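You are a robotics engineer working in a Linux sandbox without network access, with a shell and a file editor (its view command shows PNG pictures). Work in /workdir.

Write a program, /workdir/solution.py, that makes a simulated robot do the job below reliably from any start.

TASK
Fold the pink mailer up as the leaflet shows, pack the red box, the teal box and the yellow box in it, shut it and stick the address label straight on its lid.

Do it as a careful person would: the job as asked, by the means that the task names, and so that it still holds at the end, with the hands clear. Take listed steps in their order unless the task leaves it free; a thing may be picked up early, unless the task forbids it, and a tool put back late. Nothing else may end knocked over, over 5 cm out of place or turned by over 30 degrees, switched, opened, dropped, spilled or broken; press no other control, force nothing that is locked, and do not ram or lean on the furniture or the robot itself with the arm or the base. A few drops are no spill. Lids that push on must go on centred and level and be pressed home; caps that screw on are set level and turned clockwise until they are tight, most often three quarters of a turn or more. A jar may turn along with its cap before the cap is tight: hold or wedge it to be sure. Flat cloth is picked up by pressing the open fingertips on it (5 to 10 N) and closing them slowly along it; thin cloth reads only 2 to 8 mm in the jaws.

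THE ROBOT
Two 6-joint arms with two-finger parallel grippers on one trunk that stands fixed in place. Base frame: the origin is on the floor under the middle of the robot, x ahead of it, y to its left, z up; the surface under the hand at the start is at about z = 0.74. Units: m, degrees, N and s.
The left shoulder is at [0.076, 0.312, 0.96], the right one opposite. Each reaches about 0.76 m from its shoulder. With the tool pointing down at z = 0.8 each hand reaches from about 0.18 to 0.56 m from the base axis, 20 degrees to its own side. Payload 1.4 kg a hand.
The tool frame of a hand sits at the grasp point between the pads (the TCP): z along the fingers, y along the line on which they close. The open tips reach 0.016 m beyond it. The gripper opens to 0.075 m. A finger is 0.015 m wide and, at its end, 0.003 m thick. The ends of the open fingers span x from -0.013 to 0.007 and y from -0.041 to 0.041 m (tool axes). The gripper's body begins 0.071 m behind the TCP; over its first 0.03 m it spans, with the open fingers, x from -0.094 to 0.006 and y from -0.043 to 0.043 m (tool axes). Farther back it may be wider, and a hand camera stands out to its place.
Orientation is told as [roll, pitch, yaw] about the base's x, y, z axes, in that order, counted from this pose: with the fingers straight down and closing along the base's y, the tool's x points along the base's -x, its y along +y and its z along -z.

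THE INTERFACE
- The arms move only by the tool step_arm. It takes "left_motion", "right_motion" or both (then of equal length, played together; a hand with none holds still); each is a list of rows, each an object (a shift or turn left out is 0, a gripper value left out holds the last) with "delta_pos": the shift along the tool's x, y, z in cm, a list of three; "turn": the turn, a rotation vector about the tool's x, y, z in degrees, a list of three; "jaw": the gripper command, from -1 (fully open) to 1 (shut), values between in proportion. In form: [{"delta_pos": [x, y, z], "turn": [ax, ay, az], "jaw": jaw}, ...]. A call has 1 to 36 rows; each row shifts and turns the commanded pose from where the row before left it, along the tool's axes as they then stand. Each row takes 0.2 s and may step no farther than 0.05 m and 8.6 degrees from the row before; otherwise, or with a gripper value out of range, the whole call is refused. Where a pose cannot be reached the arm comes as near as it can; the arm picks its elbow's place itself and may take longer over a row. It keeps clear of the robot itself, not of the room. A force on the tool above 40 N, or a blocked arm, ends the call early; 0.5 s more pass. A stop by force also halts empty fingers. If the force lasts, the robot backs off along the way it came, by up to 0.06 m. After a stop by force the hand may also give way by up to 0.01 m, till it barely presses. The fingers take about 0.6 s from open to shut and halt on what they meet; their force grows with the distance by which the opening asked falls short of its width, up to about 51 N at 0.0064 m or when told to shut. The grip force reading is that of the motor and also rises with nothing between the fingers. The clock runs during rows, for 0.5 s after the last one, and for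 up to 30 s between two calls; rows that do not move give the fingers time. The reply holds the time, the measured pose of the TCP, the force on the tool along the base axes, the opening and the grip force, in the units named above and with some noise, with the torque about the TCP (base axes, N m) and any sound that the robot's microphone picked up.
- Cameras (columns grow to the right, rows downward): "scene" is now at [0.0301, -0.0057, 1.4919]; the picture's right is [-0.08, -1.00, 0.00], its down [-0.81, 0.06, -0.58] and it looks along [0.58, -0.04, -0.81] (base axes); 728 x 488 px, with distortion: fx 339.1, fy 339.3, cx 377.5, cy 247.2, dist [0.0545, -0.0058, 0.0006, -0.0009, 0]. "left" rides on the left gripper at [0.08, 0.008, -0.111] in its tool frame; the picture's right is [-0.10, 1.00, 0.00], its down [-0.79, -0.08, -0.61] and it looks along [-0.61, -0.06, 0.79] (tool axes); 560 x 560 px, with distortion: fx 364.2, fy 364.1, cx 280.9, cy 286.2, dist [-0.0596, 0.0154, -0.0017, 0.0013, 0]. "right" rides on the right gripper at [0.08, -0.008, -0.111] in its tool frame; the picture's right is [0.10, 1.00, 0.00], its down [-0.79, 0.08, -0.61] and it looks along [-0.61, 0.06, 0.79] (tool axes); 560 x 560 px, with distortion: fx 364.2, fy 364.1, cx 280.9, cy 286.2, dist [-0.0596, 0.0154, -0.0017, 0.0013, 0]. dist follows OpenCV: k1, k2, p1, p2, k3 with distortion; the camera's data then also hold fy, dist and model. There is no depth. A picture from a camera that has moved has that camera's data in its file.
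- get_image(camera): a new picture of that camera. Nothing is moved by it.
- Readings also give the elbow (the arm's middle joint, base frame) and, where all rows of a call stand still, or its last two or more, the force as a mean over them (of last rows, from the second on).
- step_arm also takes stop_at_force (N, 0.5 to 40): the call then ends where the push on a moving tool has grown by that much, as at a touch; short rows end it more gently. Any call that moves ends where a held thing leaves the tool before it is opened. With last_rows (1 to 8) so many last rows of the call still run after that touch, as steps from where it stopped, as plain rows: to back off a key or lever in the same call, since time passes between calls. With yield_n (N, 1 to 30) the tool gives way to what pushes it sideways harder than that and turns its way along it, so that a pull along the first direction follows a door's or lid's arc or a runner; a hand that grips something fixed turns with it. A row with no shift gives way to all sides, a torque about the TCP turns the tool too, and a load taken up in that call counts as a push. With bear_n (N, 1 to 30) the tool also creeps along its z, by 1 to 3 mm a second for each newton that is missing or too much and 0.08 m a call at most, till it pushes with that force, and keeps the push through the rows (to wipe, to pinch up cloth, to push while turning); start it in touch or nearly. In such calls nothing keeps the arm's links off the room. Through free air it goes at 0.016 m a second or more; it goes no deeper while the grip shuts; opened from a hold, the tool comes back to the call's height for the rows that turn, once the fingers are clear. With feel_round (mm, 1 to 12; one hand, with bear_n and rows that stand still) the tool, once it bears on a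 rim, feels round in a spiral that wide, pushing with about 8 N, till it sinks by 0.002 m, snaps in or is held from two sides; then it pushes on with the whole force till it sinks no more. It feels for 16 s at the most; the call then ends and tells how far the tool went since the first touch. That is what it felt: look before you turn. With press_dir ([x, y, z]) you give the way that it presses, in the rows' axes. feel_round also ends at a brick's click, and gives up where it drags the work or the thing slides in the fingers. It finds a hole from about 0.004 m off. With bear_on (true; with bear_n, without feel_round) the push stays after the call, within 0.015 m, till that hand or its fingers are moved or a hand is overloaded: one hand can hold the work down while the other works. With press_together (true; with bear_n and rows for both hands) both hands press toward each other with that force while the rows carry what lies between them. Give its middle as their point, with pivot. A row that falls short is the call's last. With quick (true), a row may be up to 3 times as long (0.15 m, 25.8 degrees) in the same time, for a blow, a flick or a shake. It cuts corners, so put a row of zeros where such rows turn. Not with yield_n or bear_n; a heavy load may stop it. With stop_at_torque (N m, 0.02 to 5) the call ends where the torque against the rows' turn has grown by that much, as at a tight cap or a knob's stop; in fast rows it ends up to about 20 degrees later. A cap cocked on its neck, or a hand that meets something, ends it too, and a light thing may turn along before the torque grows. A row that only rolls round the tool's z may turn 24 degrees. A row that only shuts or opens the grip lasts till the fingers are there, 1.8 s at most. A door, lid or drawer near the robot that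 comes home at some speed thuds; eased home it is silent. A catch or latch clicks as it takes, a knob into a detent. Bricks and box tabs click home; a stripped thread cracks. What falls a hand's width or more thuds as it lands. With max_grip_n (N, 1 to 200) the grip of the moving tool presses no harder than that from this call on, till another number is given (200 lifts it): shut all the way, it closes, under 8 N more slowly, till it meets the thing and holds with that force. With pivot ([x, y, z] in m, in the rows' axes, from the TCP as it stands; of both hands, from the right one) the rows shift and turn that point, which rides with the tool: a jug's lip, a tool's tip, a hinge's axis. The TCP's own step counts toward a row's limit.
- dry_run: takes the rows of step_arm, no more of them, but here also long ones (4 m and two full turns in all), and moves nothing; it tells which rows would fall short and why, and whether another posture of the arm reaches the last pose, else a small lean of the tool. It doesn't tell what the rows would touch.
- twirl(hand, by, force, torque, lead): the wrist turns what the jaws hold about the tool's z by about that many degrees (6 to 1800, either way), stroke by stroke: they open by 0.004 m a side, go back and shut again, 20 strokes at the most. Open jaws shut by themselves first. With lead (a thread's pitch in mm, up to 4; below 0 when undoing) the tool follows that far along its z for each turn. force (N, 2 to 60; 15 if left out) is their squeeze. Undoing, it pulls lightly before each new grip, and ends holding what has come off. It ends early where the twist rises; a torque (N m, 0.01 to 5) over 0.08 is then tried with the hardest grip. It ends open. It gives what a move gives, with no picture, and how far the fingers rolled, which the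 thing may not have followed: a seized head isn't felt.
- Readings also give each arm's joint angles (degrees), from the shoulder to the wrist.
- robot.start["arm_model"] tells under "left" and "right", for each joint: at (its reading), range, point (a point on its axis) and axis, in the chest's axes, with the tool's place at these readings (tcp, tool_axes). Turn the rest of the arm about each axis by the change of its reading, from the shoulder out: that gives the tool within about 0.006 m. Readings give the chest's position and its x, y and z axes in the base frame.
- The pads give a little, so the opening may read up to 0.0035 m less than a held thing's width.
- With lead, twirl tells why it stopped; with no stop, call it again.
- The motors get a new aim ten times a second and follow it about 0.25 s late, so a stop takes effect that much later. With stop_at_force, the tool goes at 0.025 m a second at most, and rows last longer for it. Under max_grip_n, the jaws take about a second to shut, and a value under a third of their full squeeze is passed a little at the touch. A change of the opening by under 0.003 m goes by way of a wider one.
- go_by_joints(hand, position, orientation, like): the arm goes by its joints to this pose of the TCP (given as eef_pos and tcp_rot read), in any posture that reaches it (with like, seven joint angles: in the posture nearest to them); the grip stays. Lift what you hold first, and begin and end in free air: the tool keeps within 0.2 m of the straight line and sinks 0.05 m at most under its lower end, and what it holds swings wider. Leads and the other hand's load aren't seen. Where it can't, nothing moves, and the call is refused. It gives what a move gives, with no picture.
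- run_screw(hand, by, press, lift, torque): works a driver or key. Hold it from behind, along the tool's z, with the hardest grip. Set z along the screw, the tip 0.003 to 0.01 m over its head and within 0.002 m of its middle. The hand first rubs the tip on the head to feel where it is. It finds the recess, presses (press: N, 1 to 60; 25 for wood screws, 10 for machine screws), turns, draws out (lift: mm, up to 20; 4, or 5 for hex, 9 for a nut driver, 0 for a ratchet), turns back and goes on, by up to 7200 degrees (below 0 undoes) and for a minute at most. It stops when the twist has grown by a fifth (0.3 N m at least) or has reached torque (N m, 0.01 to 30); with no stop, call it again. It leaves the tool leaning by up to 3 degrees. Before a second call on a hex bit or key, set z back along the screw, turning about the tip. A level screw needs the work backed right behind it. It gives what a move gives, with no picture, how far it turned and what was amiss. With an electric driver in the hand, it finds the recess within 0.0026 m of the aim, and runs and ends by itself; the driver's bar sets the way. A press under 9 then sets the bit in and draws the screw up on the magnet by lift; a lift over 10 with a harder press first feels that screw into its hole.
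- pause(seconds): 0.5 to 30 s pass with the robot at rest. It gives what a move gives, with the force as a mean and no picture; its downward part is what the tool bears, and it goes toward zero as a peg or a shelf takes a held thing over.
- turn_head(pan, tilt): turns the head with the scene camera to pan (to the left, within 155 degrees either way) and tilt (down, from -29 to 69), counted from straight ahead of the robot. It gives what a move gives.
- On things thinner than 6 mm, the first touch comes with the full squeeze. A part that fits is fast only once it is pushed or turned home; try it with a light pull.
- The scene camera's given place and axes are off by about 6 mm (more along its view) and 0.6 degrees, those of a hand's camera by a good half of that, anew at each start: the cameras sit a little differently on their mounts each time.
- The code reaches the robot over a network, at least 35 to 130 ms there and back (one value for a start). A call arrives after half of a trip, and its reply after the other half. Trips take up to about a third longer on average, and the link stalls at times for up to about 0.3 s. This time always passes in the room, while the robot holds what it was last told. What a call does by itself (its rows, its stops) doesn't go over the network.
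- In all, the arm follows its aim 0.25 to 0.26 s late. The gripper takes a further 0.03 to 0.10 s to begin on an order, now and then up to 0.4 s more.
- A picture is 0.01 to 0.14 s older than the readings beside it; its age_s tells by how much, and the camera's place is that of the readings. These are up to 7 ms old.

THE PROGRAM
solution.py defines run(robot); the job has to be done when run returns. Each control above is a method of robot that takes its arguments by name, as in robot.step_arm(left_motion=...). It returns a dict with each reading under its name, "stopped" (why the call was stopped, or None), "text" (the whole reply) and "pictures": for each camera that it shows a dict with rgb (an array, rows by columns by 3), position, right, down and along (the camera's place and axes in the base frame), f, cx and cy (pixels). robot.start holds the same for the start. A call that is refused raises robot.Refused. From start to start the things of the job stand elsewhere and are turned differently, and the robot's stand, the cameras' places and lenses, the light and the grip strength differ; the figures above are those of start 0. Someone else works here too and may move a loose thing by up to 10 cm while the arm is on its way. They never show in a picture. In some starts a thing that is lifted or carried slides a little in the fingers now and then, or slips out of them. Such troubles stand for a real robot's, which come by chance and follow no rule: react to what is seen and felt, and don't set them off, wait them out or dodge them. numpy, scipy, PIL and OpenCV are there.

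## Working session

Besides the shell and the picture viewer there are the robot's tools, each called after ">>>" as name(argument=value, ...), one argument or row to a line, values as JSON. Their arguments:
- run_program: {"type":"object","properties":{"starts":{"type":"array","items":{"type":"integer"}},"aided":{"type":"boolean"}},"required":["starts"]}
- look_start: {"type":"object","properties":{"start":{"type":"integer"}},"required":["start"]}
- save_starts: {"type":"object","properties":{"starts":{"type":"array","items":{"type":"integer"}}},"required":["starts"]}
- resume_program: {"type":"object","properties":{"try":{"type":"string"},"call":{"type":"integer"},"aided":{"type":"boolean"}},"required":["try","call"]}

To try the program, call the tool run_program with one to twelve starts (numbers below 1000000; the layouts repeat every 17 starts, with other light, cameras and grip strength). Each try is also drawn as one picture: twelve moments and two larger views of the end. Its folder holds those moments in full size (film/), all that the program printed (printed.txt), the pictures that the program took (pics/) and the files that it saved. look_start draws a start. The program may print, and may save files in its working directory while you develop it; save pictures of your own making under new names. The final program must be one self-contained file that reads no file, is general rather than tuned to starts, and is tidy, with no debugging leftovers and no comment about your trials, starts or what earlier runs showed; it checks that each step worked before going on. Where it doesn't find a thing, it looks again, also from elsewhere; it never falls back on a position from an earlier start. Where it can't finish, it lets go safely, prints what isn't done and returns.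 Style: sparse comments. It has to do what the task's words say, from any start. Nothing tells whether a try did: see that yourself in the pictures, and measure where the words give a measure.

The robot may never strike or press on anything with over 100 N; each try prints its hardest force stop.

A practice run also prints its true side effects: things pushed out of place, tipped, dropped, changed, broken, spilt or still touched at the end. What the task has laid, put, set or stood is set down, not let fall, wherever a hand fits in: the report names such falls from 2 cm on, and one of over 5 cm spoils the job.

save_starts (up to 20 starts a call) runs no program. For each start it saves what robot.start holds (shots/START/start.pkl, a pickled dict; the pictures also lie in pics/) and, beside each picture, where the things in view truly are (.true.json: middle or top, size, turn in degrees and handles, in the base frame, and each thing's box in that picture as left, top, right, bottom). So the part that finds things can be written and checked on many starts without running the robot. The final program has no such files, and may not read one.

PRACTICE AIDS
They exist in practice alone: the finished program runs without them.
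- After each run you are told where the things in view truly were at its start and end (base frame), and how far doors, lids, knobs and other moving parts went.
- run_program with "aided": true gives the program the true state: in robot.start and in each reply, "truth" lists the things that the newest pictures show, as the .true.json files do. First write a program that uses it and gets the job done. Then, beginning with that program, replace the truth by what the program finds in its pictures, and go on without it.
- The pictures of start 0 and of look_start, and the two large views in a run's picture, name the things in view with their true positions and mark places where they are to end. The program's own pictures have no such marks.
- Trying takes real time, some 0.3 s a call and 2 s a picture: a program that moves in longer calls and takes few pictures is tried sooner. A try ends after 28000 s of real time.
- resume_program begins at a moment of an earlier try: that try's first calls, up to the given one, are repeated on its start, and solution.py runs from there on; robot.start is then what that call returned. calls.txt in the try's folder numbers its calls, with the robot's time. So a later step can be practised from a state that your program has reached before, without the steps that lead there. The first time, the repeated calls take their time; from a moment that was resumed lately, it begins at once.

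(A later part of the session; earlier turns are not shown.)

```bash
cd /workdir && cat src/i_side.py src/j_pack.py
```

```text
def pushing(points, force):
    """Adds a push along the way to each of the points."""
    way = np.gradient([p[:3] for p in points], axis=0)
    return [(*p, None, None)[:5] + (tuple(force * d / norm(d)),) for p, d in zip(points, way)]


def swung(point, Q, about):
    x, y, z, hand, *rest = point
    return (*(Q @ ([x, y, z] - about) + about), Q @ axes_of(hand), *rest)


def rolled(point, roll, tilt=0):
    """A point when the mailer is rolled onto the far edge of its base; one on the front wall, when that also leans out."""
    return swung(swung(point, turn(Y, -tilt), -56 * X), turn(X, roll), -91 * Y)


def inner_finger(y, z, lean, opening, roll=0, tilt=0):
    """A step in rolling a side wall: the working hand's point, and how the holding hand then holds the mailer."""
    hand = 0, -18, lean
    return rolled((*([-20, y, z] + tool(*hand) @ Y * opening * 500), hand, opening), roll), (roll, tilt)


RAISED = 20, 14
UPRIGHT = (27, 89, 32, (0, -40, 10))
BACK_EAR = [(108, 148, 70, (0, 0, 44)), (95, 122, 14), (67, 125, 18, (0, -12, 44)), (46, 122, 22, (0, -22, 44)), (31, 109, 22, (15, -28, 42)),
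            (25, 88, 18, (30, -30, 40)), (29, 69, 12, (45, -30, 40)), (39, 57, 7, (60, -30, 30)), (49, 55, 7, (65, -30, 28))]
FRONT_EAR = [(-116, 112, 85, (0, 0, 20)), (-114, 112, 34), (-78, 122, 34), (-52, 122, 34, (0, -10, 20)), (-29, 110, 32),
             (-20, 93, 32, (0, -15, 20)), (-21, 74, 32), (-34, 58, 32, (5, -10, 10)), (-46, 55, 32, (0, -5, 10))]
ABOVE = inner_finger(70, 125, 22, 0)[0]
FROM_BELOW = [inner_finger(y, z, 40, 0, *RAISED) for y, z in ((245, 20), (240, -28), (205, -28), (202, 3), (190, 32))]
BY_OUTER = [inner_finger(y, z, 40, 0, *RAISED) for y, z in ((200, 20), (190, -28), (138, -28), (138, 0), (127, 33), (108, 48), (94, 50), (125, 50), (170, 45))]
ROLL_IN = [inner_finger(*step) for step in (
    (157, 68, 42, 0, *RAISED), (125, 80, 44, 0.03, 13, 14), (90, 84, 42, 0.05, 6, 10), (56, 82, 40, 0.048),
    (50, 64, 25, 0.046), (54, 47, 14, 0.039), (63, 32, 6, 0.029), (72, 18, 0, 0.022))]
AGAIN = [inner_finger(y, z, 40, 0.048) for y, z in ((170, 100), (150, 70), (115, 70), (85, 76))]
LOCKED = (90, 90, 90)


def side_job(rig, side, points, held=(0, 0)):
    frames = [Frame(rig, arm, flip=side) for arm in rig.arms]
    hands = [(heading, 0, lean) for heading in (90, -90) for lean in (-28, -18, -5, 8)]
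    return [[Way(m, points) for m in frames],
            [way for m in frames for way in grasps(m, hands, PLACES_ON_FRONT, lambda point: [rolled(point, *held)])]]


def ears_job(rig, side):
    return side_job(rig, side, BACK_EAR + FRONT_EAR)


def wall_job(rig, side):
    return side_job(rig, side, [point for point, _ in FROM_BELOW + ROLL_IN] + [UPRIGHT], RAISED)


def straighten(m):
    """Pulls the back wall upright by its ear."""
    state = m.rig.mailer
    low = spot(state, SIDES[m.flip] + 'back ear', 88, 118 * m.flip) * [1, m.flip, 1]
    hand = (0, 50 - state['back'], 10)
    m.reach((*low - tool(*hand) @ Z * 65, hand, 0.04))
    check(m)
    m.go(low, speed=0.08, free=True)
    clamp(m, low)
    m.go((*UPRIGHT, None, (0, 0, -1)), (*UPRIGHT[:3], (0, -50, 10), None, (-0.5, 0, -2)), speed=0.04, spin=15, tag='upright')
    m.go((*UPRIGHT[:3], None, 0.04, FREE), UPRIGHT[:3], UPRIGHT, UPRIGHT[:3] - tool(*UPRIGHT[3]) @ Z * 70, tag='off')
    m.rig.mailer['back'] = 87


def sweep(m, points, hold):
    m.go(points[1], speed=0.08, free=True)
    *along, last = pushing(points[2:], 1)
    m.go(*along, speed=0.08)
    push = 2 * np.array(last[5])
    m.rig.move({m.arm: m.path([(*last[:5], tuple(push))]), hold.arm: hold.frame.path([(*hold.points[1], None, tuple(-push))])}, speed=0.06, wait=1, tag='ear')
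    m.rig.move({m.arm: m.path([(*points[-2], None, FREE)]), hold.arm: hold.frame.path([(*hold.points[1], None, FREE)])}, speed=0.08)


def ears(rig, side):
    back, front = names = [SIDES[side] + end + ' ear' for end in ('back', 'front')]
    work, hold = arrange(rig, ears_job(rig, side), wall_job(rig, side))
    m = work.frame
    take(hold)
    rig.expect(*[{**dict(zip(names, shape)), 'back': rig.mailer['back'] - 8} for shape in product((86, -15), repeat=2)])
    if rig.mailer[back] < 80:
        m.reach((*BACK_EAR[0], SHUT))
        check(m)
        sweep(m, BACK_EAR, hold)
        m.go(*[(x, y, 9, hand) for x, y, _, hand in BACK_EAR[-3:3:-1]], (28, 122, 12), (15, 150, 85), speed=0.08, tag='back')
        rig.mailer[back] = 86
    if rig.mailer[front] < 76:
        m.reach((*FRONT_EAR[0], SHUT))
        check(m)
        sweep(m, FRONT_EAR, hold)
        m.go(*FRONT_EAR[-3:-5:-1], (-28, 118, 34), (-28, 125, 100), speed=0.08, tag='back')
    let_go(hold)
    overlook(rig)
    return min(rig.mailer[back], rig.mailer[front] + 4) >= 80 - 5 * rig.tries


def squeeze(m):
    """Squeezes the double wall and drags its inner side down, so that the tabs go into their slots."""
    for opening in (0.013, 0.008, SHUT):
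        m.go((-20, 88, 14, None, opening, FREE), wait=2, tag='sq')
    m.go((-20, 88, 14), wait=1, max_grip_n=14)
    for force in (6, 14):
        if m.rig.clicks < 2:
            m.go((-20, 88, 6, None, None, (0, 0, -force)), speed=0.04, tag='sq')
    m.go((-20, 86, m.tip()[2], None, 0.018, FREE), wait=2, max_grip_n=200)


def roll_wall(rig, side, names):
    work, hold = arrange(rig, wall_job(rig, side))
    m, held = work.frame, hold.points[1]
    outer, top, inner = map(rig.mailer.get, names)
    steps = AGAIN + ROLL_IN[3:] if outer > 30 else (BY_OUTER if top + inner > 50 else FROM_BELOW) + ROLL_IN
    points = [point for point, _ in steps]
    take(hold)
    if rig.mailer['back'] < 85 or side < 0:
        straighten(m)
    m.reach(ABOVE)
    check(m)
    rig.clicks = 0
    rig.expect(*[dict(zip(names, shape), back=84) for shape in (LOCKED, (52, 42, 42), (5, 0, 0), (5, 85, 15))])
    m.go((*points[0][:2], 170, *points[0][3:]), free=True)
    hold.frame.go(rolled(held, *steps[0][1]), speed=0.05, spin=20, tag='rolled')
    m.go(*points[:2], free=True)
    for point, (_, pose) in zip(pushing(points[2:], 0.5), steps[2:]):
        rig.move({m.arm: m.path([point]), hold.arm: hold.frame.path([rolled(held, *pose)])}, speed=0.08, tag='side')
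    squeeze(m)
    m.go(*points[-2:-5:-1], (*points[-4][:2], 125), speed=0.08, tag='off')
    let_go(hold)
    overlook(rig)


def seat(rig, side):
    """Presses on the top of a double wall till both its tabs have clicked."""
    options = [Way(Frame(rig, arm, flip=side), [(0, 87, 85, (heading, -8, 0), SHUT), (0, 87, 63)]) for arm in rig.arms for heading in (-60, 0, 60)]
    way, = arrange(rig, [options])
    m = way.frame
    m.reach(way.points[0])
    check(m)
    for u, force in ((0, 10), (0, 20), (-28, 16), (22, 16)):
        if rig.clicks < 2:
            m.go((u, 87, 68), speed=0.05, free=True)
            m.go((u, 87, 63, None, None, (0, 0, -force)), speed=0.04, wait=1, tag='top')
            m.go((u, 87, 68, None, None, FREE))
    m.go((-10, 87, 100))


def side_wall(rig, side):
    names = [SIDES[side] + part for part in ('outer', 'top', 'inner')]
    roll_wall(rig, side, names)
    if rig.mailer[names[0]] > 75 and rig.clicks < 2:
        rig.mailer.update(zip(names, LOCKED))
        rig.expect(dict(zip(names, LOCKED)), dict(zip(names, (52, 42, 42))))
        seat(rig, side)
        overlook(rig)
    note('   clicks', rig.clicks)
    if rig.mailer[names[0]] > 75 and (rig.clicks >= 2 or rig.tries):
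        rig.fix({**dict.fromkeys(names + [SIDES[side] + end + ' ear' for end in ('back', 'front')], 90), 'front': 87})
        return True


GOODS = {'teal': np.array([0.05, 0.05, 0.02]), 'yellow': np.array([0.055, 0.045, 0.018]), 'red': np.array([0.1, 0.04, 0.018])}
BOARD, FLOOR = 0.01, 0.0016


def blobs(view, mask, least):
    """The outlines of a mask's larger parts: each filled, and as points where nothing hides it."""
    mask = morph(morph(mask & (view.hidden == 0), cv2.MORPH_OPEN, 3), cv2.MORPH_CLOSE, 5)
    near = cv2.dilate(cv2.copyMakeBorder(view.hidden[1:-1, 1:-1], 1, 1, 1, 1, cv2.BORDER_CONSTANT, value=255), np.ones((5, 5), np.uint8))
    found = cv2.findContours(mask.astype(np.uint8), cv2.RETR_EXTERNAL, cv2.CHAIN_APPROX_NONE)[0]
    for line in sorted(found, key=cv2.contourArea, reverse=True)[:6]:
        edge = line[near[line[:, 0, 1], line[:, 0, 0]] == 0, 0]
        if cv2.contourArea(line) > least and len(edge) > 20:
            yield cv2.drawContours(np.zeros_like(near), [line], 0, 1, -1) > 0, edge[::1 + len(edge) // 120].astype(float)


def outside(points, P):
    n = (np.roll(P, -1, 0) - P)[:, ::-1] * [1, -1]
    return dot(points[:, None] - P, n / (norm(n)[:, None] + 1e-9)).max(1)


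def fit_cuboid(view, blob, size, pose, start, firm=0.02):
    """Fits the values for pose(values) to a blob that holds a box's top and any part of its shaded sides.
    Gives how well they agree, how much of the top is in view, and the values."""
    region, edge = blob

    def hulls(x):
        centre, R = pose(x)
        uv = view.project(corners(*np.outer(size, [-0.5, 0.5])) @ R.T + centre)
        return [P[cv2.convexHull(P.astype(np.float32), returnPoints=False)[:, 0]] for P in (uv[1::2], uv)]

    def miss(x):
        top, whole = (outside(edge, P) + 0.7 for P in hulls(x))
        return np.r_[np.minimum(top, 0) + np.maximum(whole, 0) + 0.03 * whole, firm * (x - start)]
    x = least_squares(miss, start, loss='soft_l1', max_nfev=20).x
    top, whole = (cv2.fillConvexPoly(np.zeros_like(view.hidden), np.round(P * 8).astype(np.int32), 1, shift=3) > 0 for P in hulls(x))
    seen = top & (view.hidden == 0)
    return (seen & region).sum() / (1 + (seen | region & ~whole).sum()), seen.sum() / (1 + cv2.contourArea(hulls(x)[0].astype(np.float32))), x


def tinted(view, name):
    r, g, b = np.moveaxis(view.log - view.white, -1, 0)
    return {'teal': (r - g < -0.1) & (b - g > -0.2), 'yellow': (b - g < -0.3) & (r - g < 0.38), 'red': (r - g > 0.45) & (abs(b - g) < 0.25),
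            'board': (g < np.percentile(g, 90) - 0.5) & (r - g < 0.3) & (b - g > 0.3 * (r - g) - 0.01)}[name]


def see_box(view, name):
    """The place of a box that lies flat, or None. Cloths have the same colours, so off the board the fit must be better."""
    size, best, board = GOODS[name], (0.7, None), tinted(view, 'board')
    for blob in blobs(view, tinted(view, name), 120):
        ring = morph(blob[0], cv2.MORPH_DILATE, 13) & ~morph(blob[0], cv2.MORPH_DILATE, 5) & (view.hidden == 0)
        level = BOARD if board[ring].sum() > 0.3 * ring.sum() else 0
        z = TABLE + level + size[2] / 2
        centre = view.onto(np.argwhere(blob[0]).mean(0)[::-1], z)[0]
        area = blob[0].sum() * (norm(centre - view.p) / view.K[0, 0]) ** 2 / size[0] / size[1]
        if norm(centre - shoulder(1)) > 0.78 or not 0.2 < area < 2.5:
            continue
        for a in range(0, 180, 30):
            share, seen, x = fit_cuboid(view, blob, size, lambda x: (centre + x * [0.001, 0.001, 0], turn(Z, x[2])), np.r_[0, 0, a])
            if seen > (0.5 if level else 0.9) and share + 5 * level > best[0]:
                best = (share + 5 * level, dict(zip('xya', (*centre[:2] + x[:2] / 1000, x[2])), level=level))
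    return best[1]


def vantages(rig, arm):
    """Pictures of the table: from the head, with the head turned, then from above with a hand."""
    park(rig, *rig.arms)
    yield rig.view()
    rig.call('turn_head', pan=25 * arm.side, tilt=60)
    view = rig.view()
    rig.call('turn_head', pan=0, tilt=60)
    yield view
    for x, y in ((0.3, 0.36), (0.42, 0.36), (0.36, 0.14)):
        travel(rig, {arm: (np.array([x, y * arm.side - 0.09, 0.97]), tool(0, nod=15), OPEN)})
        yield rig.view(arm)


def find(rig, arm, see, what):
    for view in vantages(rig, arm):
        found = see(view)
        if found:
            return found
    raise Trouble(f'the {what} was not found')


# for each box: the place of the middle of its back face in the mailer, and the hands that may put it there
SLOTS = {'teal': ((57, -37), [(0, 0, 7, 40)]), 'yellow': ((57, 28), [(0, 0, 0, 40)]),
         'red': ((-3, 0), [(heading, 10, 0, nod) for heading in (90, -90) for nod in (0, 15, 30)])}


def bite(hand, z=0):
    """From a box's foot to the fingertips."""
    return unit(hand[0]) * hand[3] / 8 + Z * (z + 9 - hand[3] / 20)


def slot_ways(rig, name):
    (u, v), hands = SLOTS[name]
    return [Way(Frame(rig, rig.left, u, v), [(*bite(hand, 85) - 24 * X, hand), tuple(bite(hand) - 24 * X)]) for hand in hands]


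def pack_job(rig, name):
    return [slot_ways(rig, name)]


def grips(rig, name, box):
    """Margin, frame at the box, width and way into the mailer for each possible grip, the best first."""
    out, arm, here = [], rig.left, place_of(rig.mailer)[None]
    for way, turned in product(slot_ways(rig, name), (0, 90, 180, 270)):
        hand = way.points[0][3]
        width = GOODS[name][int((hand[0] + turned) % 180 == 0)]
        m = Frame(rig, arm, way=turned, thing=box)
        pick = Way(m, [(*bite(hand, box['level'] * 1000 + z), (hand[0], 0, 0, hand[3])) for z in (60, 0)])
        if width < 0.06:
            out.append((min(pick.margin(place_of(box)[None], 1)[0], way.margin(here)[0]), pick, width, way))
    return sorted(out, key=lambda g: -min(g[0], 10) - g[0] / 50 - g[2] * 200)


def fetch(rig, name, box):
    """Hooks two fingertips behind a box that lies too far off, and draws it nearer."""
    arm, level = rig.left, box['level'] * 1000
    out = np.array([box['x'], box['y'], 0]) - shoulder(arm.side) * [1, 1, 0]
    quarter = round(wrap(bearing(out) - box['a']) / 90)
    m, x = Frame(rig, arm, way=90 * quarter, thing=box), GOODS[name][quarter % 2] * 500
    if norm(out) < 0.48:
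        raise Trouble(f'the {name} box lies where it cannot be gripped')
    m.reach((x + 22, 0, level + 60, (0, 0, 0, 42), 0.035))
    m.go((x + 22, 0, level + 9), speed=0.06, free=True)
    m.go((x + 4 - min(130, (norm(out) - 0.46) * 1000), 0, level + 9), speed=0.06)
    m.go((*m.tip() + (15, 0, 0),), (*m.tip() + (15, 0, 70),))


def pick_up(rig, name):
    arm = rig.left
    box = find(rig, arm, lambda view: see_box(view, name), name + ' box')
    margin, pick, width, way = grips(rig, name, box)[0]
    note('box', name, place_of(box) * [1000, 1000, 1], box['level'] * 1000, margin, width * 1000, pick.points[0][3])
    if margin < 2:
        return fetch(rig, name, box)
    m, (above, low) = pick.frame, pick.points
    m.reach((*above, min(OPEN, width + 0.024)))
    m.go((*low[:2], low[2] + 30), speed=0.08, free=True)
    seen = see_box(rig.view(arm), name) or see_box(rig.view(), name)
    if seen is None or norm(place_of(seen)[:2] - place_of(box)[:2]) > 0.015:
        return m.go(above)
    note('   seen', (place_of(seen) - place_of(box)) * [1000, 1000, 1], seen['level'])
    box.update({k: (box[k] + seen[k]) / 2 for k in 'xy'})
    m.go((*low[:2], low[2] + 20), low, speed=0.06, tag='down')
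    m.go((*low, SHUT), wait=3, tag='grip')
    held = abs(arm.width + 0.001 - width) < 0.004
    m.go(*[(*low, OPEN)] * (3 - 3 * held), (*low[:2], 75), speed=0.1, free=True, tag='lifted')
    if held and arm.width > width - 0.005:
        size = min((GOODS[name], GOODS[name][[1, 0, 2]]), key=lambda size: abs(size[1] - width))
        arm.load, rig.carried = size[0] / 2, (size, way.points[0][3])


def lay_in(rig, name):
    """Sets the held box down in its place."""
    size, hand = rig.carried
    look(rig)
    way = arrange(rig, [[way for way in slot_ways(rig, name) if way.points[0][3] == hand]], least=1)[0]
    m, arm, above = way.frame, way.arm, way.points[0]
    width, depth = size[1], size[hand[0] // 90 % 2] * 1000
    m.reach(above)
    if arm.width < width - 0.005:
        arm.load = 0
        return
    check(m)
    tilt = tool(*hand) @ tool(0, nod=hand[3]).T
    height = -(corners(*np.outer(size, [-500, 500])) @ tilt.T)[:, 2].min()
    x, y, z = [-depth / 2, 0, FLOOR * 1000 + height] + tilt @ (bite((0, 0, 0, hand[3])) - Z * size[2] * 500)
    clear = -18 if hand[0] == 0 else 0
    m.go((x + clear, y, z + 75, hand), (x + clear, y, z + 26), speed=0.06, tag='in')
    m.go((x + clear, y, z + 3), (x, y, z + 2), (x, y, z, None, None, (0, 0, -2)), speed=0.04, tag='laid')
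    if m.tip()[2] > z + 5:
        m.go((x, y, z), wait=5, max_grip_n=3, tag='ease')
    m.go((x, y, z, None, width + 0.005, FREE), wait=3, max_grip_n=200, tag='open')
    m.go((x, y, 35), (x + clear, y, 100), speed=0.08, free=True, tag='out')
    arm.load = 0


def packed(rig, name):
    """Whether a scene picture shows the box's colour within the mailer's rim."""
    view = overlook(rig)
    Q = turn(Z, rig.mailer['a'])
    inside = view.fill([np.array([[-54, -84, 62], [58, -84, 62], [58, 84, 62], [-54, 84, 62]]) / 1000 @ Q.T + place_of(rig.mailer) * [1, 1, 0] + TABLE * Z]) > 0
    note('   packed', (morph(tinted(view, name), cv2.MORPH_OPEN, 3) & inside).sum())
    return (morph(tinted(view, name), cv2.MORPH_OPEN, 3) & inside).sum() > 150


def pack(rig, name):
    if not rig.left.load:
        arrange(rig, pack_job(rig, name), *[pack_job(rig, other) for other in GOODS])
        pick_up(rig, name)
    if rig.left.load:
        lay_in(rig, name)
        return packed(rig, name)
```

```bash
cd /workdir && cat src/k_shut.py src/l_label.py src/m_run.py
```

```text
def at_lid(v, r, n, opening, slope=93):
    """A hand that straddles the open lid from the side, its front finger n mm before the lid."""
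    Q = turn(Y, 90 - slope)
    return (*[58, 0, 62] + Q @ [opening * 500 - n, v, r], Q @ tool(-90, 0, 55), opening)


WING = [(165, 75, -20, 0.03), (120, 60, -15, 0.03), (118, 60, 15, 0.05), (106, 60, 36, 0.06), (88, 60, 44, 0.052), (68, 60, 40, 0.043), (55, 60, 30, 0.033)]


def wing_job(rig, side):
    slope = min(93, rig.mailer['back'] + rig.mailer['lid'])
    return side_job(rig, side, [at_lid(*p, slope) for p in WING[:2]] + [at_lid(*p) for p in WING[2:]])


def wing(rig, side):
    """Pushes a wing over and squeezes it flat on the lid, from where it springs back to a right angle."""
    work, hold = arrange(rig, wing_job(rig, side), wing_job(rig, -side))
    m, name = work.frame, SIDES[side] + 'wing'
    take(hold)
    m.reach(work.points[0])
    check(m)
    rig.expect({name: 85, 'lid': 92 - rig.mailer['back']}, {name: 45}, {name: 0})
    m.go(work.points[1], speed=0.08, free=True)
    for p in pushing(work.points[2:], 0.7):
        m.go(p, speed=0.06, tag='wing')
    m.go((*at_lid(55, 60, 0, SHUT), FREE), speed=0.06, wait=3, tag='flat')
    m.go(at_lid(55, 60, 30, 0.06), at_lid(120, 65, 35, 0.07), at_lid(175, 80, 35, 0.07), speed=0.06, tag='off')
    let_go(hold)
    overlook(rig)
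    return rig.mailer[name] > 72


def on_lid(open_by, r, flap=0, d=0):
    """A point r mm along the lid and d mm on along its flap."""
    x, _, z = arc(r, open_by) + arc(d, open_by - flap)
    return 55 - x, 0, 63 + z


def fork(tilt, back=0, push=FREE):
    """One fingertip behind the back wall, the other above the lid, which is then about 12 degrees less open than the tilt."""
    x, _, z = arc(37.5, tilt)
    return 58 + back - x, 0, 45 + z, (-90, tilt, 0), OPEN, push


def cam(x, z, ahead=0, nod=40):
    """Both open fingers, the edges on their heel's side upright."""
    return x, 0, z, (0, 0, 0, nod), 0.07, (ahead, 0, 0)


LOWER = [(*on_lid(deg, r), (-90, lean, 0)) for deg, r, lean in (
    (97, 150, 50), (85, 150, 50), (71, 150, 48), (57, 140, 42), (45, 115, 35), (33, 95, 28), (20, 85, 20), (6, 85, 15))]
CREASE = [cam(-125, 125), cam(-100, 100), cam(-98, 62), cam(-94, 43, 0.7), cam(-79, 30, 2), cam(-104, 27)]
EDGE = [(cam(x, z, ahead), tilt) for x, z, ahead, tilt in ((-125, 58, 0, 25), (-110, 58, 0.7, 26), (-96, 58, 2, 34), (-72, 63, 2.8, 46), (-50, 72, 3, 51))]
CLOSED = {'back': 90.5, 'lid': 90.5, 'flap': 88, 'Lwing': 90, 'Rwing': 90}


def shut_job(rig):
    behind = (*on_lid(max(110, 198 - rig.mailer['back'] - rig.mailer['lid']), 150), LOWER[0][3], SHUT)
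    return [ways(rig, [(0, 0, 0)], CREASE + [p for p, _ in EDGE])[::2], ways(rig, [(0, 0, 0)], [behind, *LOWER, fork(60, 20), fork(30)], alone=len(LOWER) + 1)]


def shut(rig):
    if not covered(rig):
        with suppress(Trouble):
            arrange(rig, label_job(rig), shut_job(rig))
    work, hold = arrange(rig, shut_job(rig), label_job(rig))
    m, back = work.frame, hold.frame
    back.reach(hold.points[0])
    check(back)
    back.go(*LOWER, speed=0.08, tag='lower')
    back.go(LOWER[-3], (20, 0, 160, (-90, 45, 0)), free=True, tag='off')
    rig.mailer.update(lid=133 - rig.mailer['back'])
    rig.loose.update(['lid', 'flap'])
    m.reach(CREASE[0])
    sight(m)
    back.go(fork(60, 20), free=True)
    sight(back)
    back.go(fork(56, 2), fork(40), fork(25, 0, (0, 0, -1)), speed=0.06, tag='fork')
    for p in CREASE[1:]:
        m.go(p, speed=0.08, tag='crease')
    m.go(cam(-125, 35), EDGE[0][0], free=True, tag='away')
    for p, tilt in EDGE[1:]:
        rig.move({m.arm: m.path([p]), back.arm: back.path([fork(tilt, 0, (-p[5][0], 0, -0.5))])}, speed=0.06, tag='edge')
        note('      back', back.tip(), back.local(back.arm.aim()[0]))
    rig.view(m.arm)
    for tilt, force in ((40, 2), (30, 3), (30, 5), (30, 7), (30, 9)):
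        back.go(fork(tilt, 0, (-1.5, 0, -force)), speed=0.06, tag='down')
        p, R = back.arm.pose()
        height = max(back.local(p + R @ Y * s * OPEN / 2)[2] for s in (1, -1))
        note('      front', m.tip(), height)
        if height < 91:
            break
    rig.view(m.arm)
    rig.move({m.arm: m.path([cam(-95, 78)]), back.arm: back.path([fork(28, 2, (0, 0, -2))])}, speed=0.06, tag='out')
    back.go(fork(14, 3, (0, 0, -6)), speed=0.06, tag='home')
    back.go(fork(20, 5), (40, 0, 130), speed=0.06, tag='off')
    rig.fix({**CLOSED, 'lid': 48, 'flap': 58})
    m.go(CREASE[0], free=True)
    fit = peek(m, [{'lid': CLOSED['lid'], 'flap': CLOSED['flap']}, {'lid': 70, 'flap': 70}, {'lid': 48, 'flap': 58}])
    closed = fit and fit.state['lid'] > 84
    if closed:
        rig.fix(CLOSED)
    else:
        rig.expect({'lid': 48, 'flap': 58}, {'lid': CLOSED['lid'], 'flap': CLOSED['flap']})
    overlook(rig)
    return closed


FEEDER, SPOT = 75, -22
LABEL = np.array([0.04, 0.025, 0])
BORDERS = [(np.linspace(a, b, 14) * LABEL, n) for a, b, n in (
    ((1, -0.8, 0), (1, 0.8, 0), X), ((-0.9, 1, 0), (0.9, 1, 0), Y), ((-0.9, -1, 0), (0.9, -1, 0), -Y), ((-1, -0.8, 0), (-1, 0.8, 0), -X))]


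def see_label(view, near, reach, swing, height, slope=0):
    """The place of the label, within `reach` and `swing` of a place, or None."""
    light = cv2.morphologyEx(view.log[..., 1], cv2.MORPH_CLOSE, np.ones((3, 3), np.uint8))

    def pixels(P, places):
        return view.project(spread(P @ turn(Y, slope).T + (TABLE + height / 1000) * Z, places)[0])

    def contrast(places, d):
        uv = pixels(np.vstack([P + s * d * n for s in (-1, 1) for P, n in BORDERS]), places)
        (inner, outer), seen = view.sample(light, uv).reshape(-1, 2, 4, 14).swapaxes(0, 1), view.open_at(uv).reshape(-1, 2, 4, 14).all(1)
        return (np.minimum(inner - outer, 1) * seen).sum(-1) / np.maximum(seen.sum(-1), 5)
    offs = np.arange(-reach, reach + 0.001, 0.005)
    places = near + corners(offs, offs, (0,))
    places = places[view.sample(light, pixels(corners((-0.02, 0.02), (-0.015, 0.015), (0,)), places)).max(1) > view.white[1] - 0.6]
    if not len(places):
        return None
    scores = {a: contrast(places + a * Z, 0.005)[:, :3].min(1) for a in range(-swing, swing + 1, 8)}
    a = max(scores, key=lambda a: scores[a].max())
    place = places[scores[a].argmax()] + a * Z
    for d in (0.004, 0.0025, 0.0015, 0.001):
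        tries = place + corners(*np.outer([d, d, 1300 * d], np.linspace(-1, 1, 9)))
        score = contrast(tries, d).sum(1)
        place = np.average(tries, 0, np.exp(30 * (score - score.max())))
    note('   label', place * [1000, 1000, 1], contrast(place[None], 0.003)[0] * 10)
    return dict(zip('xya', place)) if contrast(place[None], 0.003)[0, :3].min() > 0.2 else None


def by_end(x, z, slope, opening, back=0):
    """Fingers above and below the label, pointing along it and downward by `slope`."""
    dx, _, dz = arc(back, slope)
    return x - dx, 0, z + dz, (-90, slope - 90, 0), opening


def take_label(rig):
    """Grips the end that juts out from the feeder, and peels the label off."""
    arm = rig.right
    label = find(rig, arm, lambda view: see_label(view, np.array([0.42, -0.38, 0]), 0.27, 64, FEEDER), 'label')
    Frame(rig, arm, thing=label).reach((-35, 0, FEEDER + 50, (0, 0, 0, 18), OPEN))
    label = see_label(rig.view(arm), place_of(label), 0.03, 16, FEEDER)
    if not label:
        raise Trouble('the label is not where it was seen')
    m = Frame(rig, arm, thing=label)
    grips = [Way(m, [by_end(-26, FEEDER + 2, slope, 0.036, 45), by_end(-26, FEEDER + 2, slope, 0.036), by_end(-26, FEEDER + 70, slope, SHUT)])
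             for slope in range(20, 61, 5)]
    before, at, up = max(grips, key=lambda way: min(way.margin(place_of(label)[None], 2)[0], 7)).points
    note('   slope', 90 + at[3][1])
    m.reach(before)
    m.go(at, speed=0.05, free=True)
    m.go((*at[:4], SHUT), wait=3)
    m.go(up, speed=0.04, free=True, tag='peeled')
    arm.load = 0.07


HOVER = by_end(-23, LID + 32, 12, SHUT)


def dab(u, heading, lean=15):
    hand = heading, lean, 0
    return [(u, 0, LID + 7, hand, SHUT, FREE), (u, 0, LID - 1, None, None, (0, 0, -5)), (u, 0, LID - 1), (u, 0, LID + 7, None, None, FREE)]


def label_job(rig):
    return [ways(rig, [(0, SPOT, 0)], [HOVER, by_end(-25, LID + 5, 18, SHUT), by_end(-80, LID + 9, 18, SHUT)], [rig.right]),
            [way for heading in (-90, -125) for way in ways(
                rig, [(0, SPOT, 0)], [dab(-40, heading)[0], (80, 0, LID + 55, (heading, 30, 0), SHUT), dab(0, heading, 30)[0]], [rig.left], 1)]]


def line_up(rig, m):
    """Holds the label over its place, and gives the frame in which the hand must go down to lay it there."""
    goal = np.array([*m.pose()[0][:2], rig.mailer['a']])
    lay = Frame(rig, m.arm, flip=m.flip, thing=dict(zip('xya', goal)))
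    for _ in range(3):
        lay.go(HOVER, speed=0.05, free=True)
        held = see_label(rig.view(), goal, 0.025, 16, lay.tip()[2] - 8, 17)
        note(goods())
        if not held:
            m.arm.load = 0
            raise Trouble('the label is not in the hand')
        off = place_of(held) - goal
        note('   off', off * [1000, 1000, 1])
        lay.thing = dict(zip('xya', place_of(lay.thing) - off))
        if norm(off * [1000, 1000, 2]) < 4.5:
            break
    return lay


def stick_label(rig):
    """One hand lays the label on the lid, the other pins it and then presses it down from its middle outwards."""
    work, press = arrange(rig, label_job(rig), least=-2 if rig.right.load else 4)
    m, p, beside = work.frame, press.frame, press.points[1]
    heading = beside[3][0]
    if not m.arm.load:
        take_label(rig)
        look(rig)
    m.reach(by_end(-23, LID + 55, 12, SHUT))
    verify(rig)
    lay = line_up(rig, m)
    p.reach(beside)
    sight(p)
    lay.go(HOVER, by_end(-23, LID + 18, 14, SHUT), by_end(-24, LID + 6, 18, SHUT), speed=0.04, tag='lay')
    note(goods())
    p.go((20, 0, LID + 25), dab(20, heading, 30)[0], free=True)
    for u in (20, 10):
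        p.go(*dab(u, heading, 30), speed=0.05)
    p.go(*dab(0, heading, 30)[:3], speed=0.05, tag='dab')
    lay.go(by_end(-24, LID + 10, 18, 0.01), by_end(-24, LID + 10, 18, 0.01), by_end(-70, LID + 10, 18, 0.01), speed=0.03, tag='out')
    m.arm.load = 0
    lay.go(by_end(-130, LID + 50, 25, 0.01))
    p.go(dab(0, heading, 30)[3], dab(0, heading)[0], speed=0.05, free=True)
    note(TRUTH.get('address label'), goods())
    for u in (*range(2, 40, 5), *range(-2, -40, -5)):
        p.go(*dab(u, heading)[:3], speed=0.05, tag='dab')
        p.go(dab(u, heading)[3], speed=0.05)
    p.go(beside, free=True)
    note(TRUTH.get('address label'), goods())
    rig.view(p.arm)
    stuck = see_label(overlook(rig), np.array([*m.pose()[0][:2], rig.mailer['a']]), 0.025, 16, LID)
    if stuck: note('   stuck', m.local(np.array([stuck['x'], stuck['y'], TABLE])), stuck['a'] - rig.mailer['a'], goods())
    if not stuck or abs(stuck['a'] - rig.mailer['a']) > 6:
        raise Hopeless('the label does not lie straight on the lid')
    return True


def prepare(rig):
    rig.call('turn_head', pan=0, tilt=60)
    park(rig, *rig.arms)
    find_blank(rig)
    return True


def tune(rig, side):
    before = place_of(rig.mailer)
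    calibrate(rig, rig.left if side > 0 else rig.right)
    overlook(rig)
    return apart(place_of(rig.mailer), before) < 0.003


STEPS = [('find the mailer', prepare), ('calibrate the left arm', tune, 1), ('calibrate the right arm', tune, -1),
         ('draw the mailer clear', work_free), ('raise the front wall', front_wall, 96), ('fold the back wall', back_wall), ('crease the front wall', front_wall, 146),
         ('fold the left ears in', ears, 1), ('fold the right ears in', ears, -1),
         ('roll the right wall', side_wall, -1), ('roll the left wall', side_wall, 1),
         *[(f'pack the {name} box', pack, name) for name in GOODS],
         ('fold the left wing', wing, 1), ('fold the right wing', wing, -1), ('shut the lid', shut), ('stick the label on', stick_label)]


def attempt(rig, act, args):
    """Does a step once; after trouble, the hands draw back and the mailer is looked over."""
    try:
        return act(rig, *args)
    except Hopeless:
        raise
    except Exception as trouble:
        note('TROUBLE', trouble if isinstance(trouble, Trouble) else __import__('traceback').format_exc()[-700:], mtruth(), angles())
        withdraw(rig)
        if act is not prepare:
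            with suppress(Stop):
                overlook(rig)


def work(rig):
    again = 0
    for k, (name, act, *args) in enumerate(STEPS):
        if name in rig.done: continue
        try:
            for rig.tries in range(7):
                note('--', name, rig.tries or '')
                if attempt(rig, act, args):
                    break
                again += 1
                mark(rig, name + ' (not yet)')
                if again > GIVE_UP or rig.tries >= EACH: raise Hopeless('given up')
            else:
                raise Hopeless('it failed again and again')
        except Hopeless as trouble:
            note('TROUBLE hopeless', trouble, mtruth(), angles())
            withdraw(rig)
            return [step[0] for step in STEPS[k:]]
        rig.done.add(name)
        mark(rig, name)
    return []
```

```bash
cd /workdir && cat src/a_kin.py src/b_model.py; cat ed.py; cat smoke.py; cat w.py; ls runs | tail -20
```

```text
import re
from collections import Counter
from contextlib import suppress
from itertools import islice, product, zip_longest

import cv2
import numpy as np
from scipy.optimize import least_squares
from scipy.sparse import coo_matrix
from scipy.sparse.csgraph import dijkstra
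from scipy.spatial import ConvexHull, cKDTree
from scipy.spatial.transform import Rotation as Rot

TABLE = 0.74
X, Y, Z = np.eye(3)
DOWN = np.diag([-1.0, 1.0, -1.0])
TIP = np.array([0.0, 0.0, 0.016])
WRIST = np.array([0.044, 0.0, 0.1662])
UPPER, FORE, KNEE, LINK = 0.264, np.hypot(0.245, 0.06), np.arctan2(0.06, 0.245), 0.0741
LOW = np.array([-148, -88, 2, -88, 2, -118.0])
HIGH = np.array([173, 118, 175, 88, 178, 118.0])
STIFF = np.array([80, 80, 80, 10, 10, 10.0])
LAG = np.array([0.23, 0.85, 0.6, 0.52, 0.53, 0.47])
# errors of an arm: joint zeros, shift, sag, tilt of its foot, shift and turn of its camera
ARM_ERROR = np.array([2.5] * 6 + [0.02] * 3 + [0.6] * 3 + [0.6] * 2 + [0.004] * 3 + [0.4] * 3)


class Trouble(Exception):
    pass


class Stop(Trouble):
    pass


class Hopeless(Trouble):
    pass


def turn(axis, deg=1.0):
    return cv2.Rodrigues(np.array(axis, float) * np.radians(deg))[0]


def turn_of(R):
    return Rot.from_matrix(R).as_rotvec(degrees=True)


def unit(deg):
    a = np.radians(deg)
    return np.stack([np.cos(a), np.sin(a), 0 * a], -1)


def bearing(v):
    return np.degrees(np.arctan2(v[..., 1], v[..., 0]))


def dot(a, b):
    return (a * b).sum(-1)


def wrap(deg):
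    return (deg + 180) % 360 - 180


def norm(v):
    return np.linalg.norm(v, axis=-1)


def tool(heading, lean_x=0.0, lean_y=0.0, nod=0.0):
    """Fingers down, heel towards `heading`; the wrist leans towards x and y, and by `nod` to the camera's side."""
    return turn([-lean_y, lean_x, 0]) @ turn(Z, heading) @ DOWN @ turn(Y, -nod)


def axes_of(hand):
    return tool(*hand) if isinstance(hand, tuple) else hand


def shoulder(side):
    return np.array([0.06, 0.3 * side, 0.96])


def chain(side, q):
    """Pose of the TCP and the places of the joints (side: 1 left, -1 right)."""
    a, b, c, d, e, f = np.radians(q)
    u = unit(-side * q[0])
    n = np.array([-u[1], u[0], 0.0])
    fore = b + c - np.pi / 2
    pitch = fore + d
    joints = [shoulder(side) + 0.02 * u]
    for length, slope in ((UPPER, b - np.pi / 2), (FORE, fore - KNEE), (LINK, pitch)):
        joints.append(joints[-1] + length * (np.cos(slope) * u - np.sin(slope) * Z))
    back = -np.sin(pitch) * u - np.cos(pitch) * Z
    z = np.sin(e) * (np.cos(pitch) * u - np.sin(pitch) * Z) - side * np.cos(e) * n
    x = np.cos(f) * back - side * np.sin(f) * np.cross(z, back)
    R = np.array([x, np.cross(z, x), z]).T
    return joints[3] + R @ WRIST, R, np.array(joints)


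def solve(side, p, R):
    """Joint angles for poses of the TCP, and the mm by which the arm could stretch farther."""
    w = p - R @ WRIST - shoulder(side)
    a = bearing(w)
    u = unit(a)
    x, z = R[..., 0], R[..., 2]
    swing = np.arcsin(np.clip(dot(z, unit(a + 90)), -1, 1))
    pitch = np.arctan2(-z[..., 2], dot(z, u))
    r, h = dot(w, u) - 0.02 - LINK * np.cos(pitch), w[..., 2] + LINK * np.sin(pitch)
    d = np.hypot(r, h)
    b = np.pi / 2 - np.arctan2(h, r) - np.arccos(np.clip((UPPER ** 2 + d * d - FORE ** 2) / (2 * UPPER * d), -1, 1))
    fore = KNEE - np.arctan2(h - UPPER * np.cos(b), r - UPPER * np.sin(b))
    back = -np.sin(pitch)[..., None] * u - np.cos(pitch)[..., None] * Z
    roll = np.arctan2(dot(x, np.cross(z, back)), dot(x, back))
    q = np.stack([np.radians(-side * a), b, np.pi / 2 + fore - b, pitch - fore, np.pi / 2 + side * swing, -side * roll], -1)
    return np.degrees(q), (UPPER + FORE - 0.012 - d) * 1000


def sag(side, q, error):
    joints = chain(side, q)[2]
    return error[:6] + np.r_[0, error[9:12] * ((joints[3] - joints[:3]) @ unit(-side * q[0])) / 0.3, 0, 0]


def true_pose(side, q, error):
    p, R, _ = chain(side, q + sag(side, q, error))
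    tilt = turn([*error[12:14], 0])
    return shoulder(side) + tilt @ (p - shoulder(side)) + error[6:9], tilt @ R


def true_joints(side, p, R, error):
    tilt = turn([*error[12:14], 0]).T
    q = solve(side, shoulder(side) + tilt @ (p - error[6:9] - shoulder(side)), tilt @ R)[0]
    return q - sag(side, q, error)


def corners(xs, ys, zs):
    return np.array([[x, y, z] for x in xs for y in ys for z in zs], float)


def rod(a, b, r):
    return np.vstack([p + r * np.vstack([np.eye(3), -np.eye(3), corners(*[(-0.58, 0.58)] * 3)]) for p in (a, b)])


def hand_parts(width):
    """Convex pieces in the tool frame: finger ends, finger roots, body, then motor and camera."""
    profile = [(0.0, 0.007, 0.0025), (0.026, 0.028, 0.006), (0.045, 0.052, 0.014), (0.064, 0.094, 0.022), (0.087, 0.094, 0.022)]
    parts = [np.vstack([corners((-x, 0.007), (s * width / 2, s * (width / 2 + t)), (0.016 - h,)) for h, x, t in piece])
             for piece in (profile[:2], profile[1:3], profile[2:]) for s in (1, -1)]
    return parts + [corners((-0.094, 0.006), (-0.043, 0.043), (-0.071, -0.101)),
                    rod([-0.044, 0, -0.11], [-0.044, 0, -0.17], 0.032),
                    rod([0.087, 0, -0.12], [0.087, 0, -0.122], 0.02), rod([0.08, 0, -0.125], [-0.02, 0, -0.125], 0.007)]


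# balls that fill an arm, in mm: three along the forearm, three at the wrist, then the hand from its motor to its tip
LIMB = np.array([(-165, 45, 45), (-91, 29, 43), (-19, 8, 47), (-61, 5, 49), (-3, 1, 36), (-2, 63, 39)]) / 1000
HAND = np.array([(-43, 0, -171, 34), (-43, 0, -135, 28), (90, 0, -136, 18), (30, 0, -140, 12), (-75, 0, -98, 24), (-12, 0, -100, 24), (-82, 50, -75, 15),
                 (-82, -50, -75, 15), (-30, 35, -80, 18), (-30, -35, -80, 18), (-22, 0, -48, 30), (-10, 0, -26, 19), (-2, 0, -6, 8)]) / 1000
RADII = np.r_[LIMB[:, 2], HAND[:, 3]]


def balls(side, tips, axes):
    q = np.radians(solve(side, tips - axes @ TIP, axes)[0])
    u = unit(-side * np.degrees(q[..., :1]))
    fore = q[..., 1:2] + q[..., 2:3] - np.pi / 2
    slope = np.repeat(np.concatenate([fore - KNEE, fore + q[..., 3:4]], -1), 3, -1)[..., None]
    along, across = np.cos(slope) * u - np.sin(slope) * Z, np.sin(slope) * u + np.cos(slope) * Z
    ends = (tips - axes @ (TIP + WRIST))[..., None, :] - along[..., 3:4, :] * np.repeat([LINK, 0], 3)[:, None]
    return np.concatenate([ends + along * LIMB[:, :1] + across * LIMB[:, 1:2], HAND[:, :3] @ np.swapaxes(axes, -1, -2) + tips[..., None, :]], -2)


def off_trunk(C):
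    """The least gap between an arm's balls and the platform or the arms' feet."""
    x, y, z = np.moveaxis(C, -1, 0)
    platform = np.hypot(np.maximum(x - 0.165, 0), np.maximum(z - 0.862, 0))
    foot = norm(np.maximum(np.stack([x - 0.105, abs(abs(y) - 0.3) - 0.053, z - 1.005], -1), 0))
    return (np.minimum(platform, foot) - RADII).min(-1)


def between(A, B, count=None):
    """The least gap between the balls of the two arms."""
    A, B, r = A[..., :count, :], B[..., :count, :], RADII[:count]
    squares = dot(A, A)[..., None] + dot(B, B)[..., None, :] - 2 * A @ np.swapaxes(B, -1, -2)
    return (np.sqrt(abs(squares)) - r - r[:, None]).min((-1, -2))


def rect(u0, u1, v0, v1):
    return [(u0, v0), (u1, v0), (u1, v1), (u0, v1)]


def mirrored(half):
    return half + [(u, -v) for u, v in half[::-1]]


def blank():
    """name: parent, a point of the crease, its direction, outline; mm, u towards the lid, v to the left."""
    panels = {
        'base': (None, (0, 0), (0, 1), rect(-56, 56, -90.7, 90.7)),
        'front': ('base', (-56, 0), (0, 1), mirrored([(-56, 88.5), (-117.5, 88.5), (-117.5, 10), (-110, 7), (-107, 1)])),
        'back': ('base', (56, 0), (0, -1), rect(56, 118, -88.5, 88.5)),
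        'lid': ('back', (118, 0), (0, -1), rect(118, 227.3, -82.7, 82.7)),
        'flap': ('lid', (227.3, 0), (0, -1), mirrored([(227.3, 78), (265, 78), (274, 75.5), (281, 69), (283.5, 60)]))}
    ear = [(57.5, 88.5), (115.5, 88.5), (115.5, 108), (111, 120), (100, 138.6), (57.5, 138.6)]
    wing = [(120, 82.7), (222, 82.7), (203, 136), (165, 136), (149, 126), (136, 113.5), (124.5, 99)]
    for n, s in (('L', 1), ('R', -1)):
        for name, parent, v, shape in (
                ('front ear', 'front', 88.5, [(-u, v) for u, v in ear]), ('back ear', 'back', 88.5, ear),
                ('outer', 'base', 90.7, rect(-57, 57, 90.7, 152.3)), ('top', n + 'outer', 152.3, rect(-54, 54, 152.3, 157)),
                ('inner', n + 'top', 157, [(-53.6, 157), (53.6, 157), (50.8, 217), (-50.8, 217)]), ('wing', 'lid', 82.7, wing)):
            panels[n + name] = (parent, (0, s * v), (s, 0), [(u, s * w) for u, w in shape])
    return panels


PANELS = blank()
NAMES = list(PANELS)
HOME = {'x': 0, 'y': 0, 'a': 0}
SIDES = {1: 'L', -1: 'R'}


def rim_samples():
    out = []
    for i, (_, _, _, shape) in enumerate(PANELS.values()):
        shape = np.array(shape, float)
        for a, b in zip(shape, np.roll(shape, -1, 0)):
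            n = int(norm(b - a) / 5)
            out += [[i, *(a + (b - a) * (k + 0.5) / n), 0, *((b - a) / norm(b - a)), 0] for k in range(n)]
    out = np.array(out)
    return out[:, 0].astype(int), out[:, 1:4] / 1000, out[:, 4:]


RIM_PANEL, RIM, RIM_DIR = rim_samples()


def frames(state):
    """Pose of each panel; state holds x, y, a (the way to the lid) and the angles of the creases."""
    out = {'base': (turn(Z, state['a']), np.array([state['x'], state['y'], TABLE + 0.0008]))}
    for name in NAMES[1:]:
        parent, at, axis, _ = PANELS[name]
        R, t = out[parent]
        if state.get(name):
            Q, at = turn([*axis, 0], state[name]), np.array([*at, 0]) / 1000
            R, t = R @ Q, t + R @ (at - Q @ at)
        out[name] = (R, t)
    return out


def outlines(state):
    return [np.array(PANELS[name][3]) / 1000 @ R[:, :2].T + t for name, (R, t) in frames(state).items()]


def spot(state, name, u, v):
    """Where a point of a panel is, in mm from the middle of the base."""
    R, t = frames({**state, **HOME})[name]
    return R @ [u, v, 0] + (t - TABLE * Z) * 1000


def rim(state):
    R, t = (np.array(x)[RIM_PANEL] for x in zip(*frames(state).values()))
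    return np.einsum('nij,nj->ni', R, RIM) + t, np.einsum('nij,nj->ni', R, RIM_DIR)


def surface(state, names=NAMES):
    """Points all over the panels."""
    k = np.linspace(0, 1, 6)[:, None, None]
    P = rim(state)[0]
    return np.vstack([(P[RIM_PANEL == i][::2] * k + P[RIM_PANEL == i].mean(0) * (1 - k)).reshape(-1, 3) for i in map(NAMES.index, names)])
def sub(path, a, b, new):
    s=open(path).read(); i=s.index(a); j=s.index(b, i) if b else len(s); open(path,'w').write(s[:i]+new+s[j:])
def rep(path, a, b):
    s=open(path).read(); assert s.count(a)==1, (path, a, s.count(a)); open(path,'w').write(s.replace(a,b))
A,B,C,D,E,F,G,H,I,J,K,L,M=sorted(__import__('glob').glob('/workdir/src/*.py'))
exec(open('/workdir/plan.py').read())
import types
V=len(sys.argv)>2 and sys.argv[1]=='v'
LOG=[]
def note(*a):
    if a[0] in ('goal','carry','drag','   ways','TROUBLE','TROUBLE hopeless','!! route','!! room','--'): LOG.append(' '.join((np.array2string(x.round(),precision=0).replace('.','') if isinstance(x,np.ndarray) else f'{x:.0f}' if isinstance(x,float) else str(x)) for x in (a if a[0] not in('carry','drag') else (a[0],a[-1]))).replace('  ',' ').strip())
mtruth=angles=goods=lambda:''; TRUTH={}; GIVE_UP,EACH=3,2
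def mark(*a): pass
Fake.turn_head=lambda s,**k:s.reply()
ROWS=[0,0]
_sa=Fake.step_arm
def sa(s,**k):
    n=max(len(k.get('left_motion',[])),len(k.get('right_motion',[]))); assert 0<n<=36; json.dumps({a:b for a,b in k.items()}); ROWS[0]+=1; ROWS[1]+=n; return _sa(s,**k)
Fake.step_arm=sa
_mv=Rig.move
def mv(self,paths,speed=0.15,spin=30,tag=None,**k):
    for arm,path in paths.items():
        arm.point=k.get('point',TIP); m=min(arm.room(p+R@(TIP-arm.point),R) for p,R,*_ in arm.steps(path,speed,spin))
        if m<1: note('!! room',arm.name,round(m),tag)
    return _mv(self,paths,speed,spin,**k)
Rig.move=mv; Rig.view=lambda s,arm=None:'view'
def look(rig,shapes=(),share=0): rig.mailer={k:np.float64(v) for k,v in {**rig.mailer,**(shapes[0] if shapes else {})}.items()}; return 'view'
def peek(m,shapes=({},)): return types.SimpleNamespace(state={**m.rig.mailer,**shapes[0]},e=np.zeros(6))
def clamp(m,p): m.go((*p[:3],None,SHUT),wait=3)
_drag=drag
def drag(rig,path,spots): _drag(rig,path,spots)
for s in map(int,sys.argv[1+V:]):
    rig=layout(s); survey=lambda v,st:rig.table; t=time.time(); LOG.clear(); ROWS[:]=0,0
    for a in rig.arms: a.lag=a.lag*0
    rig.done|={x[0] for x in STEPS[:4]}|{x[0] for x in STEPS if 'pack' in x[0]}
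    f=LAY[s][2]; lab=dict(x=f[0],y=f[1],a=f[2]+90)
    see_label=lambda v,near,reach,*a: lab if np.hypot(*(near[:2]-f[:2]))<0.02 or reach>0.1 else dict(zip('xya',near))
    rig.clicks=2
    left=work(rig)
    out=' | '.join(LOG).replace('-- ','\n  ').replace('the ','').replace('goal ','')
    print(s,left[:1],'calls',ROWS[0],'sim',round(ROWS[0]*0.6+ROWS[1]*0.2),'cpu',round(time.time()-t),'carry',out.count('carry'),'drag',out.count('drag'),out if V else [l for l in LOG if l.startswith(('TR','!!')) and not (l.startswith('!! route') and float(l.split()[-1])<15)],flush=True)
import sys,re
run,s,step=sys.argv[1:4]; k=int(sys.argv[4]) if len(sys.argv)>4 else 0
L=open(f'/workdir/runs/{run}_start{s}/log.txt').read().split('\n-- '); B=[b for b in L if b.startswith(step)][k]
keep=sys.argv[5].split(',') if len(sys.argv)>5 else None
print('##',s,step,k)
for l in B.split('\n')[1:]:
    t=l.split()[0] if l.split() else ''
    if t in ('led','look','peek','miss','ways','goal','carry','!!') or keep and t not in keep+['TROUBLE','>>','==']: continue
    l=re.sub(r' (LID|TF)-?\d+','',l); l=re.sub(r'M-?\d+,-?\d+,-?\d+','',l); l=re.sub(r'== .*view \d+','==',l); print(re.sub(r' +',' ',l.replace(' | ',' ').replace(' c [',' [').replace('] d [','][').replace(' w ',' ').replace(' F [',' ['))[:120])
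092_start3
092_start4
092_start6
092_start7
093_start0
094_start7
095_start17
095_start18
095_start19
095_start20
095_start21
095_start22
095_start23
095_start24
095_start27
095_start29
095_start30
095_start32
096_start0
097_start0
```

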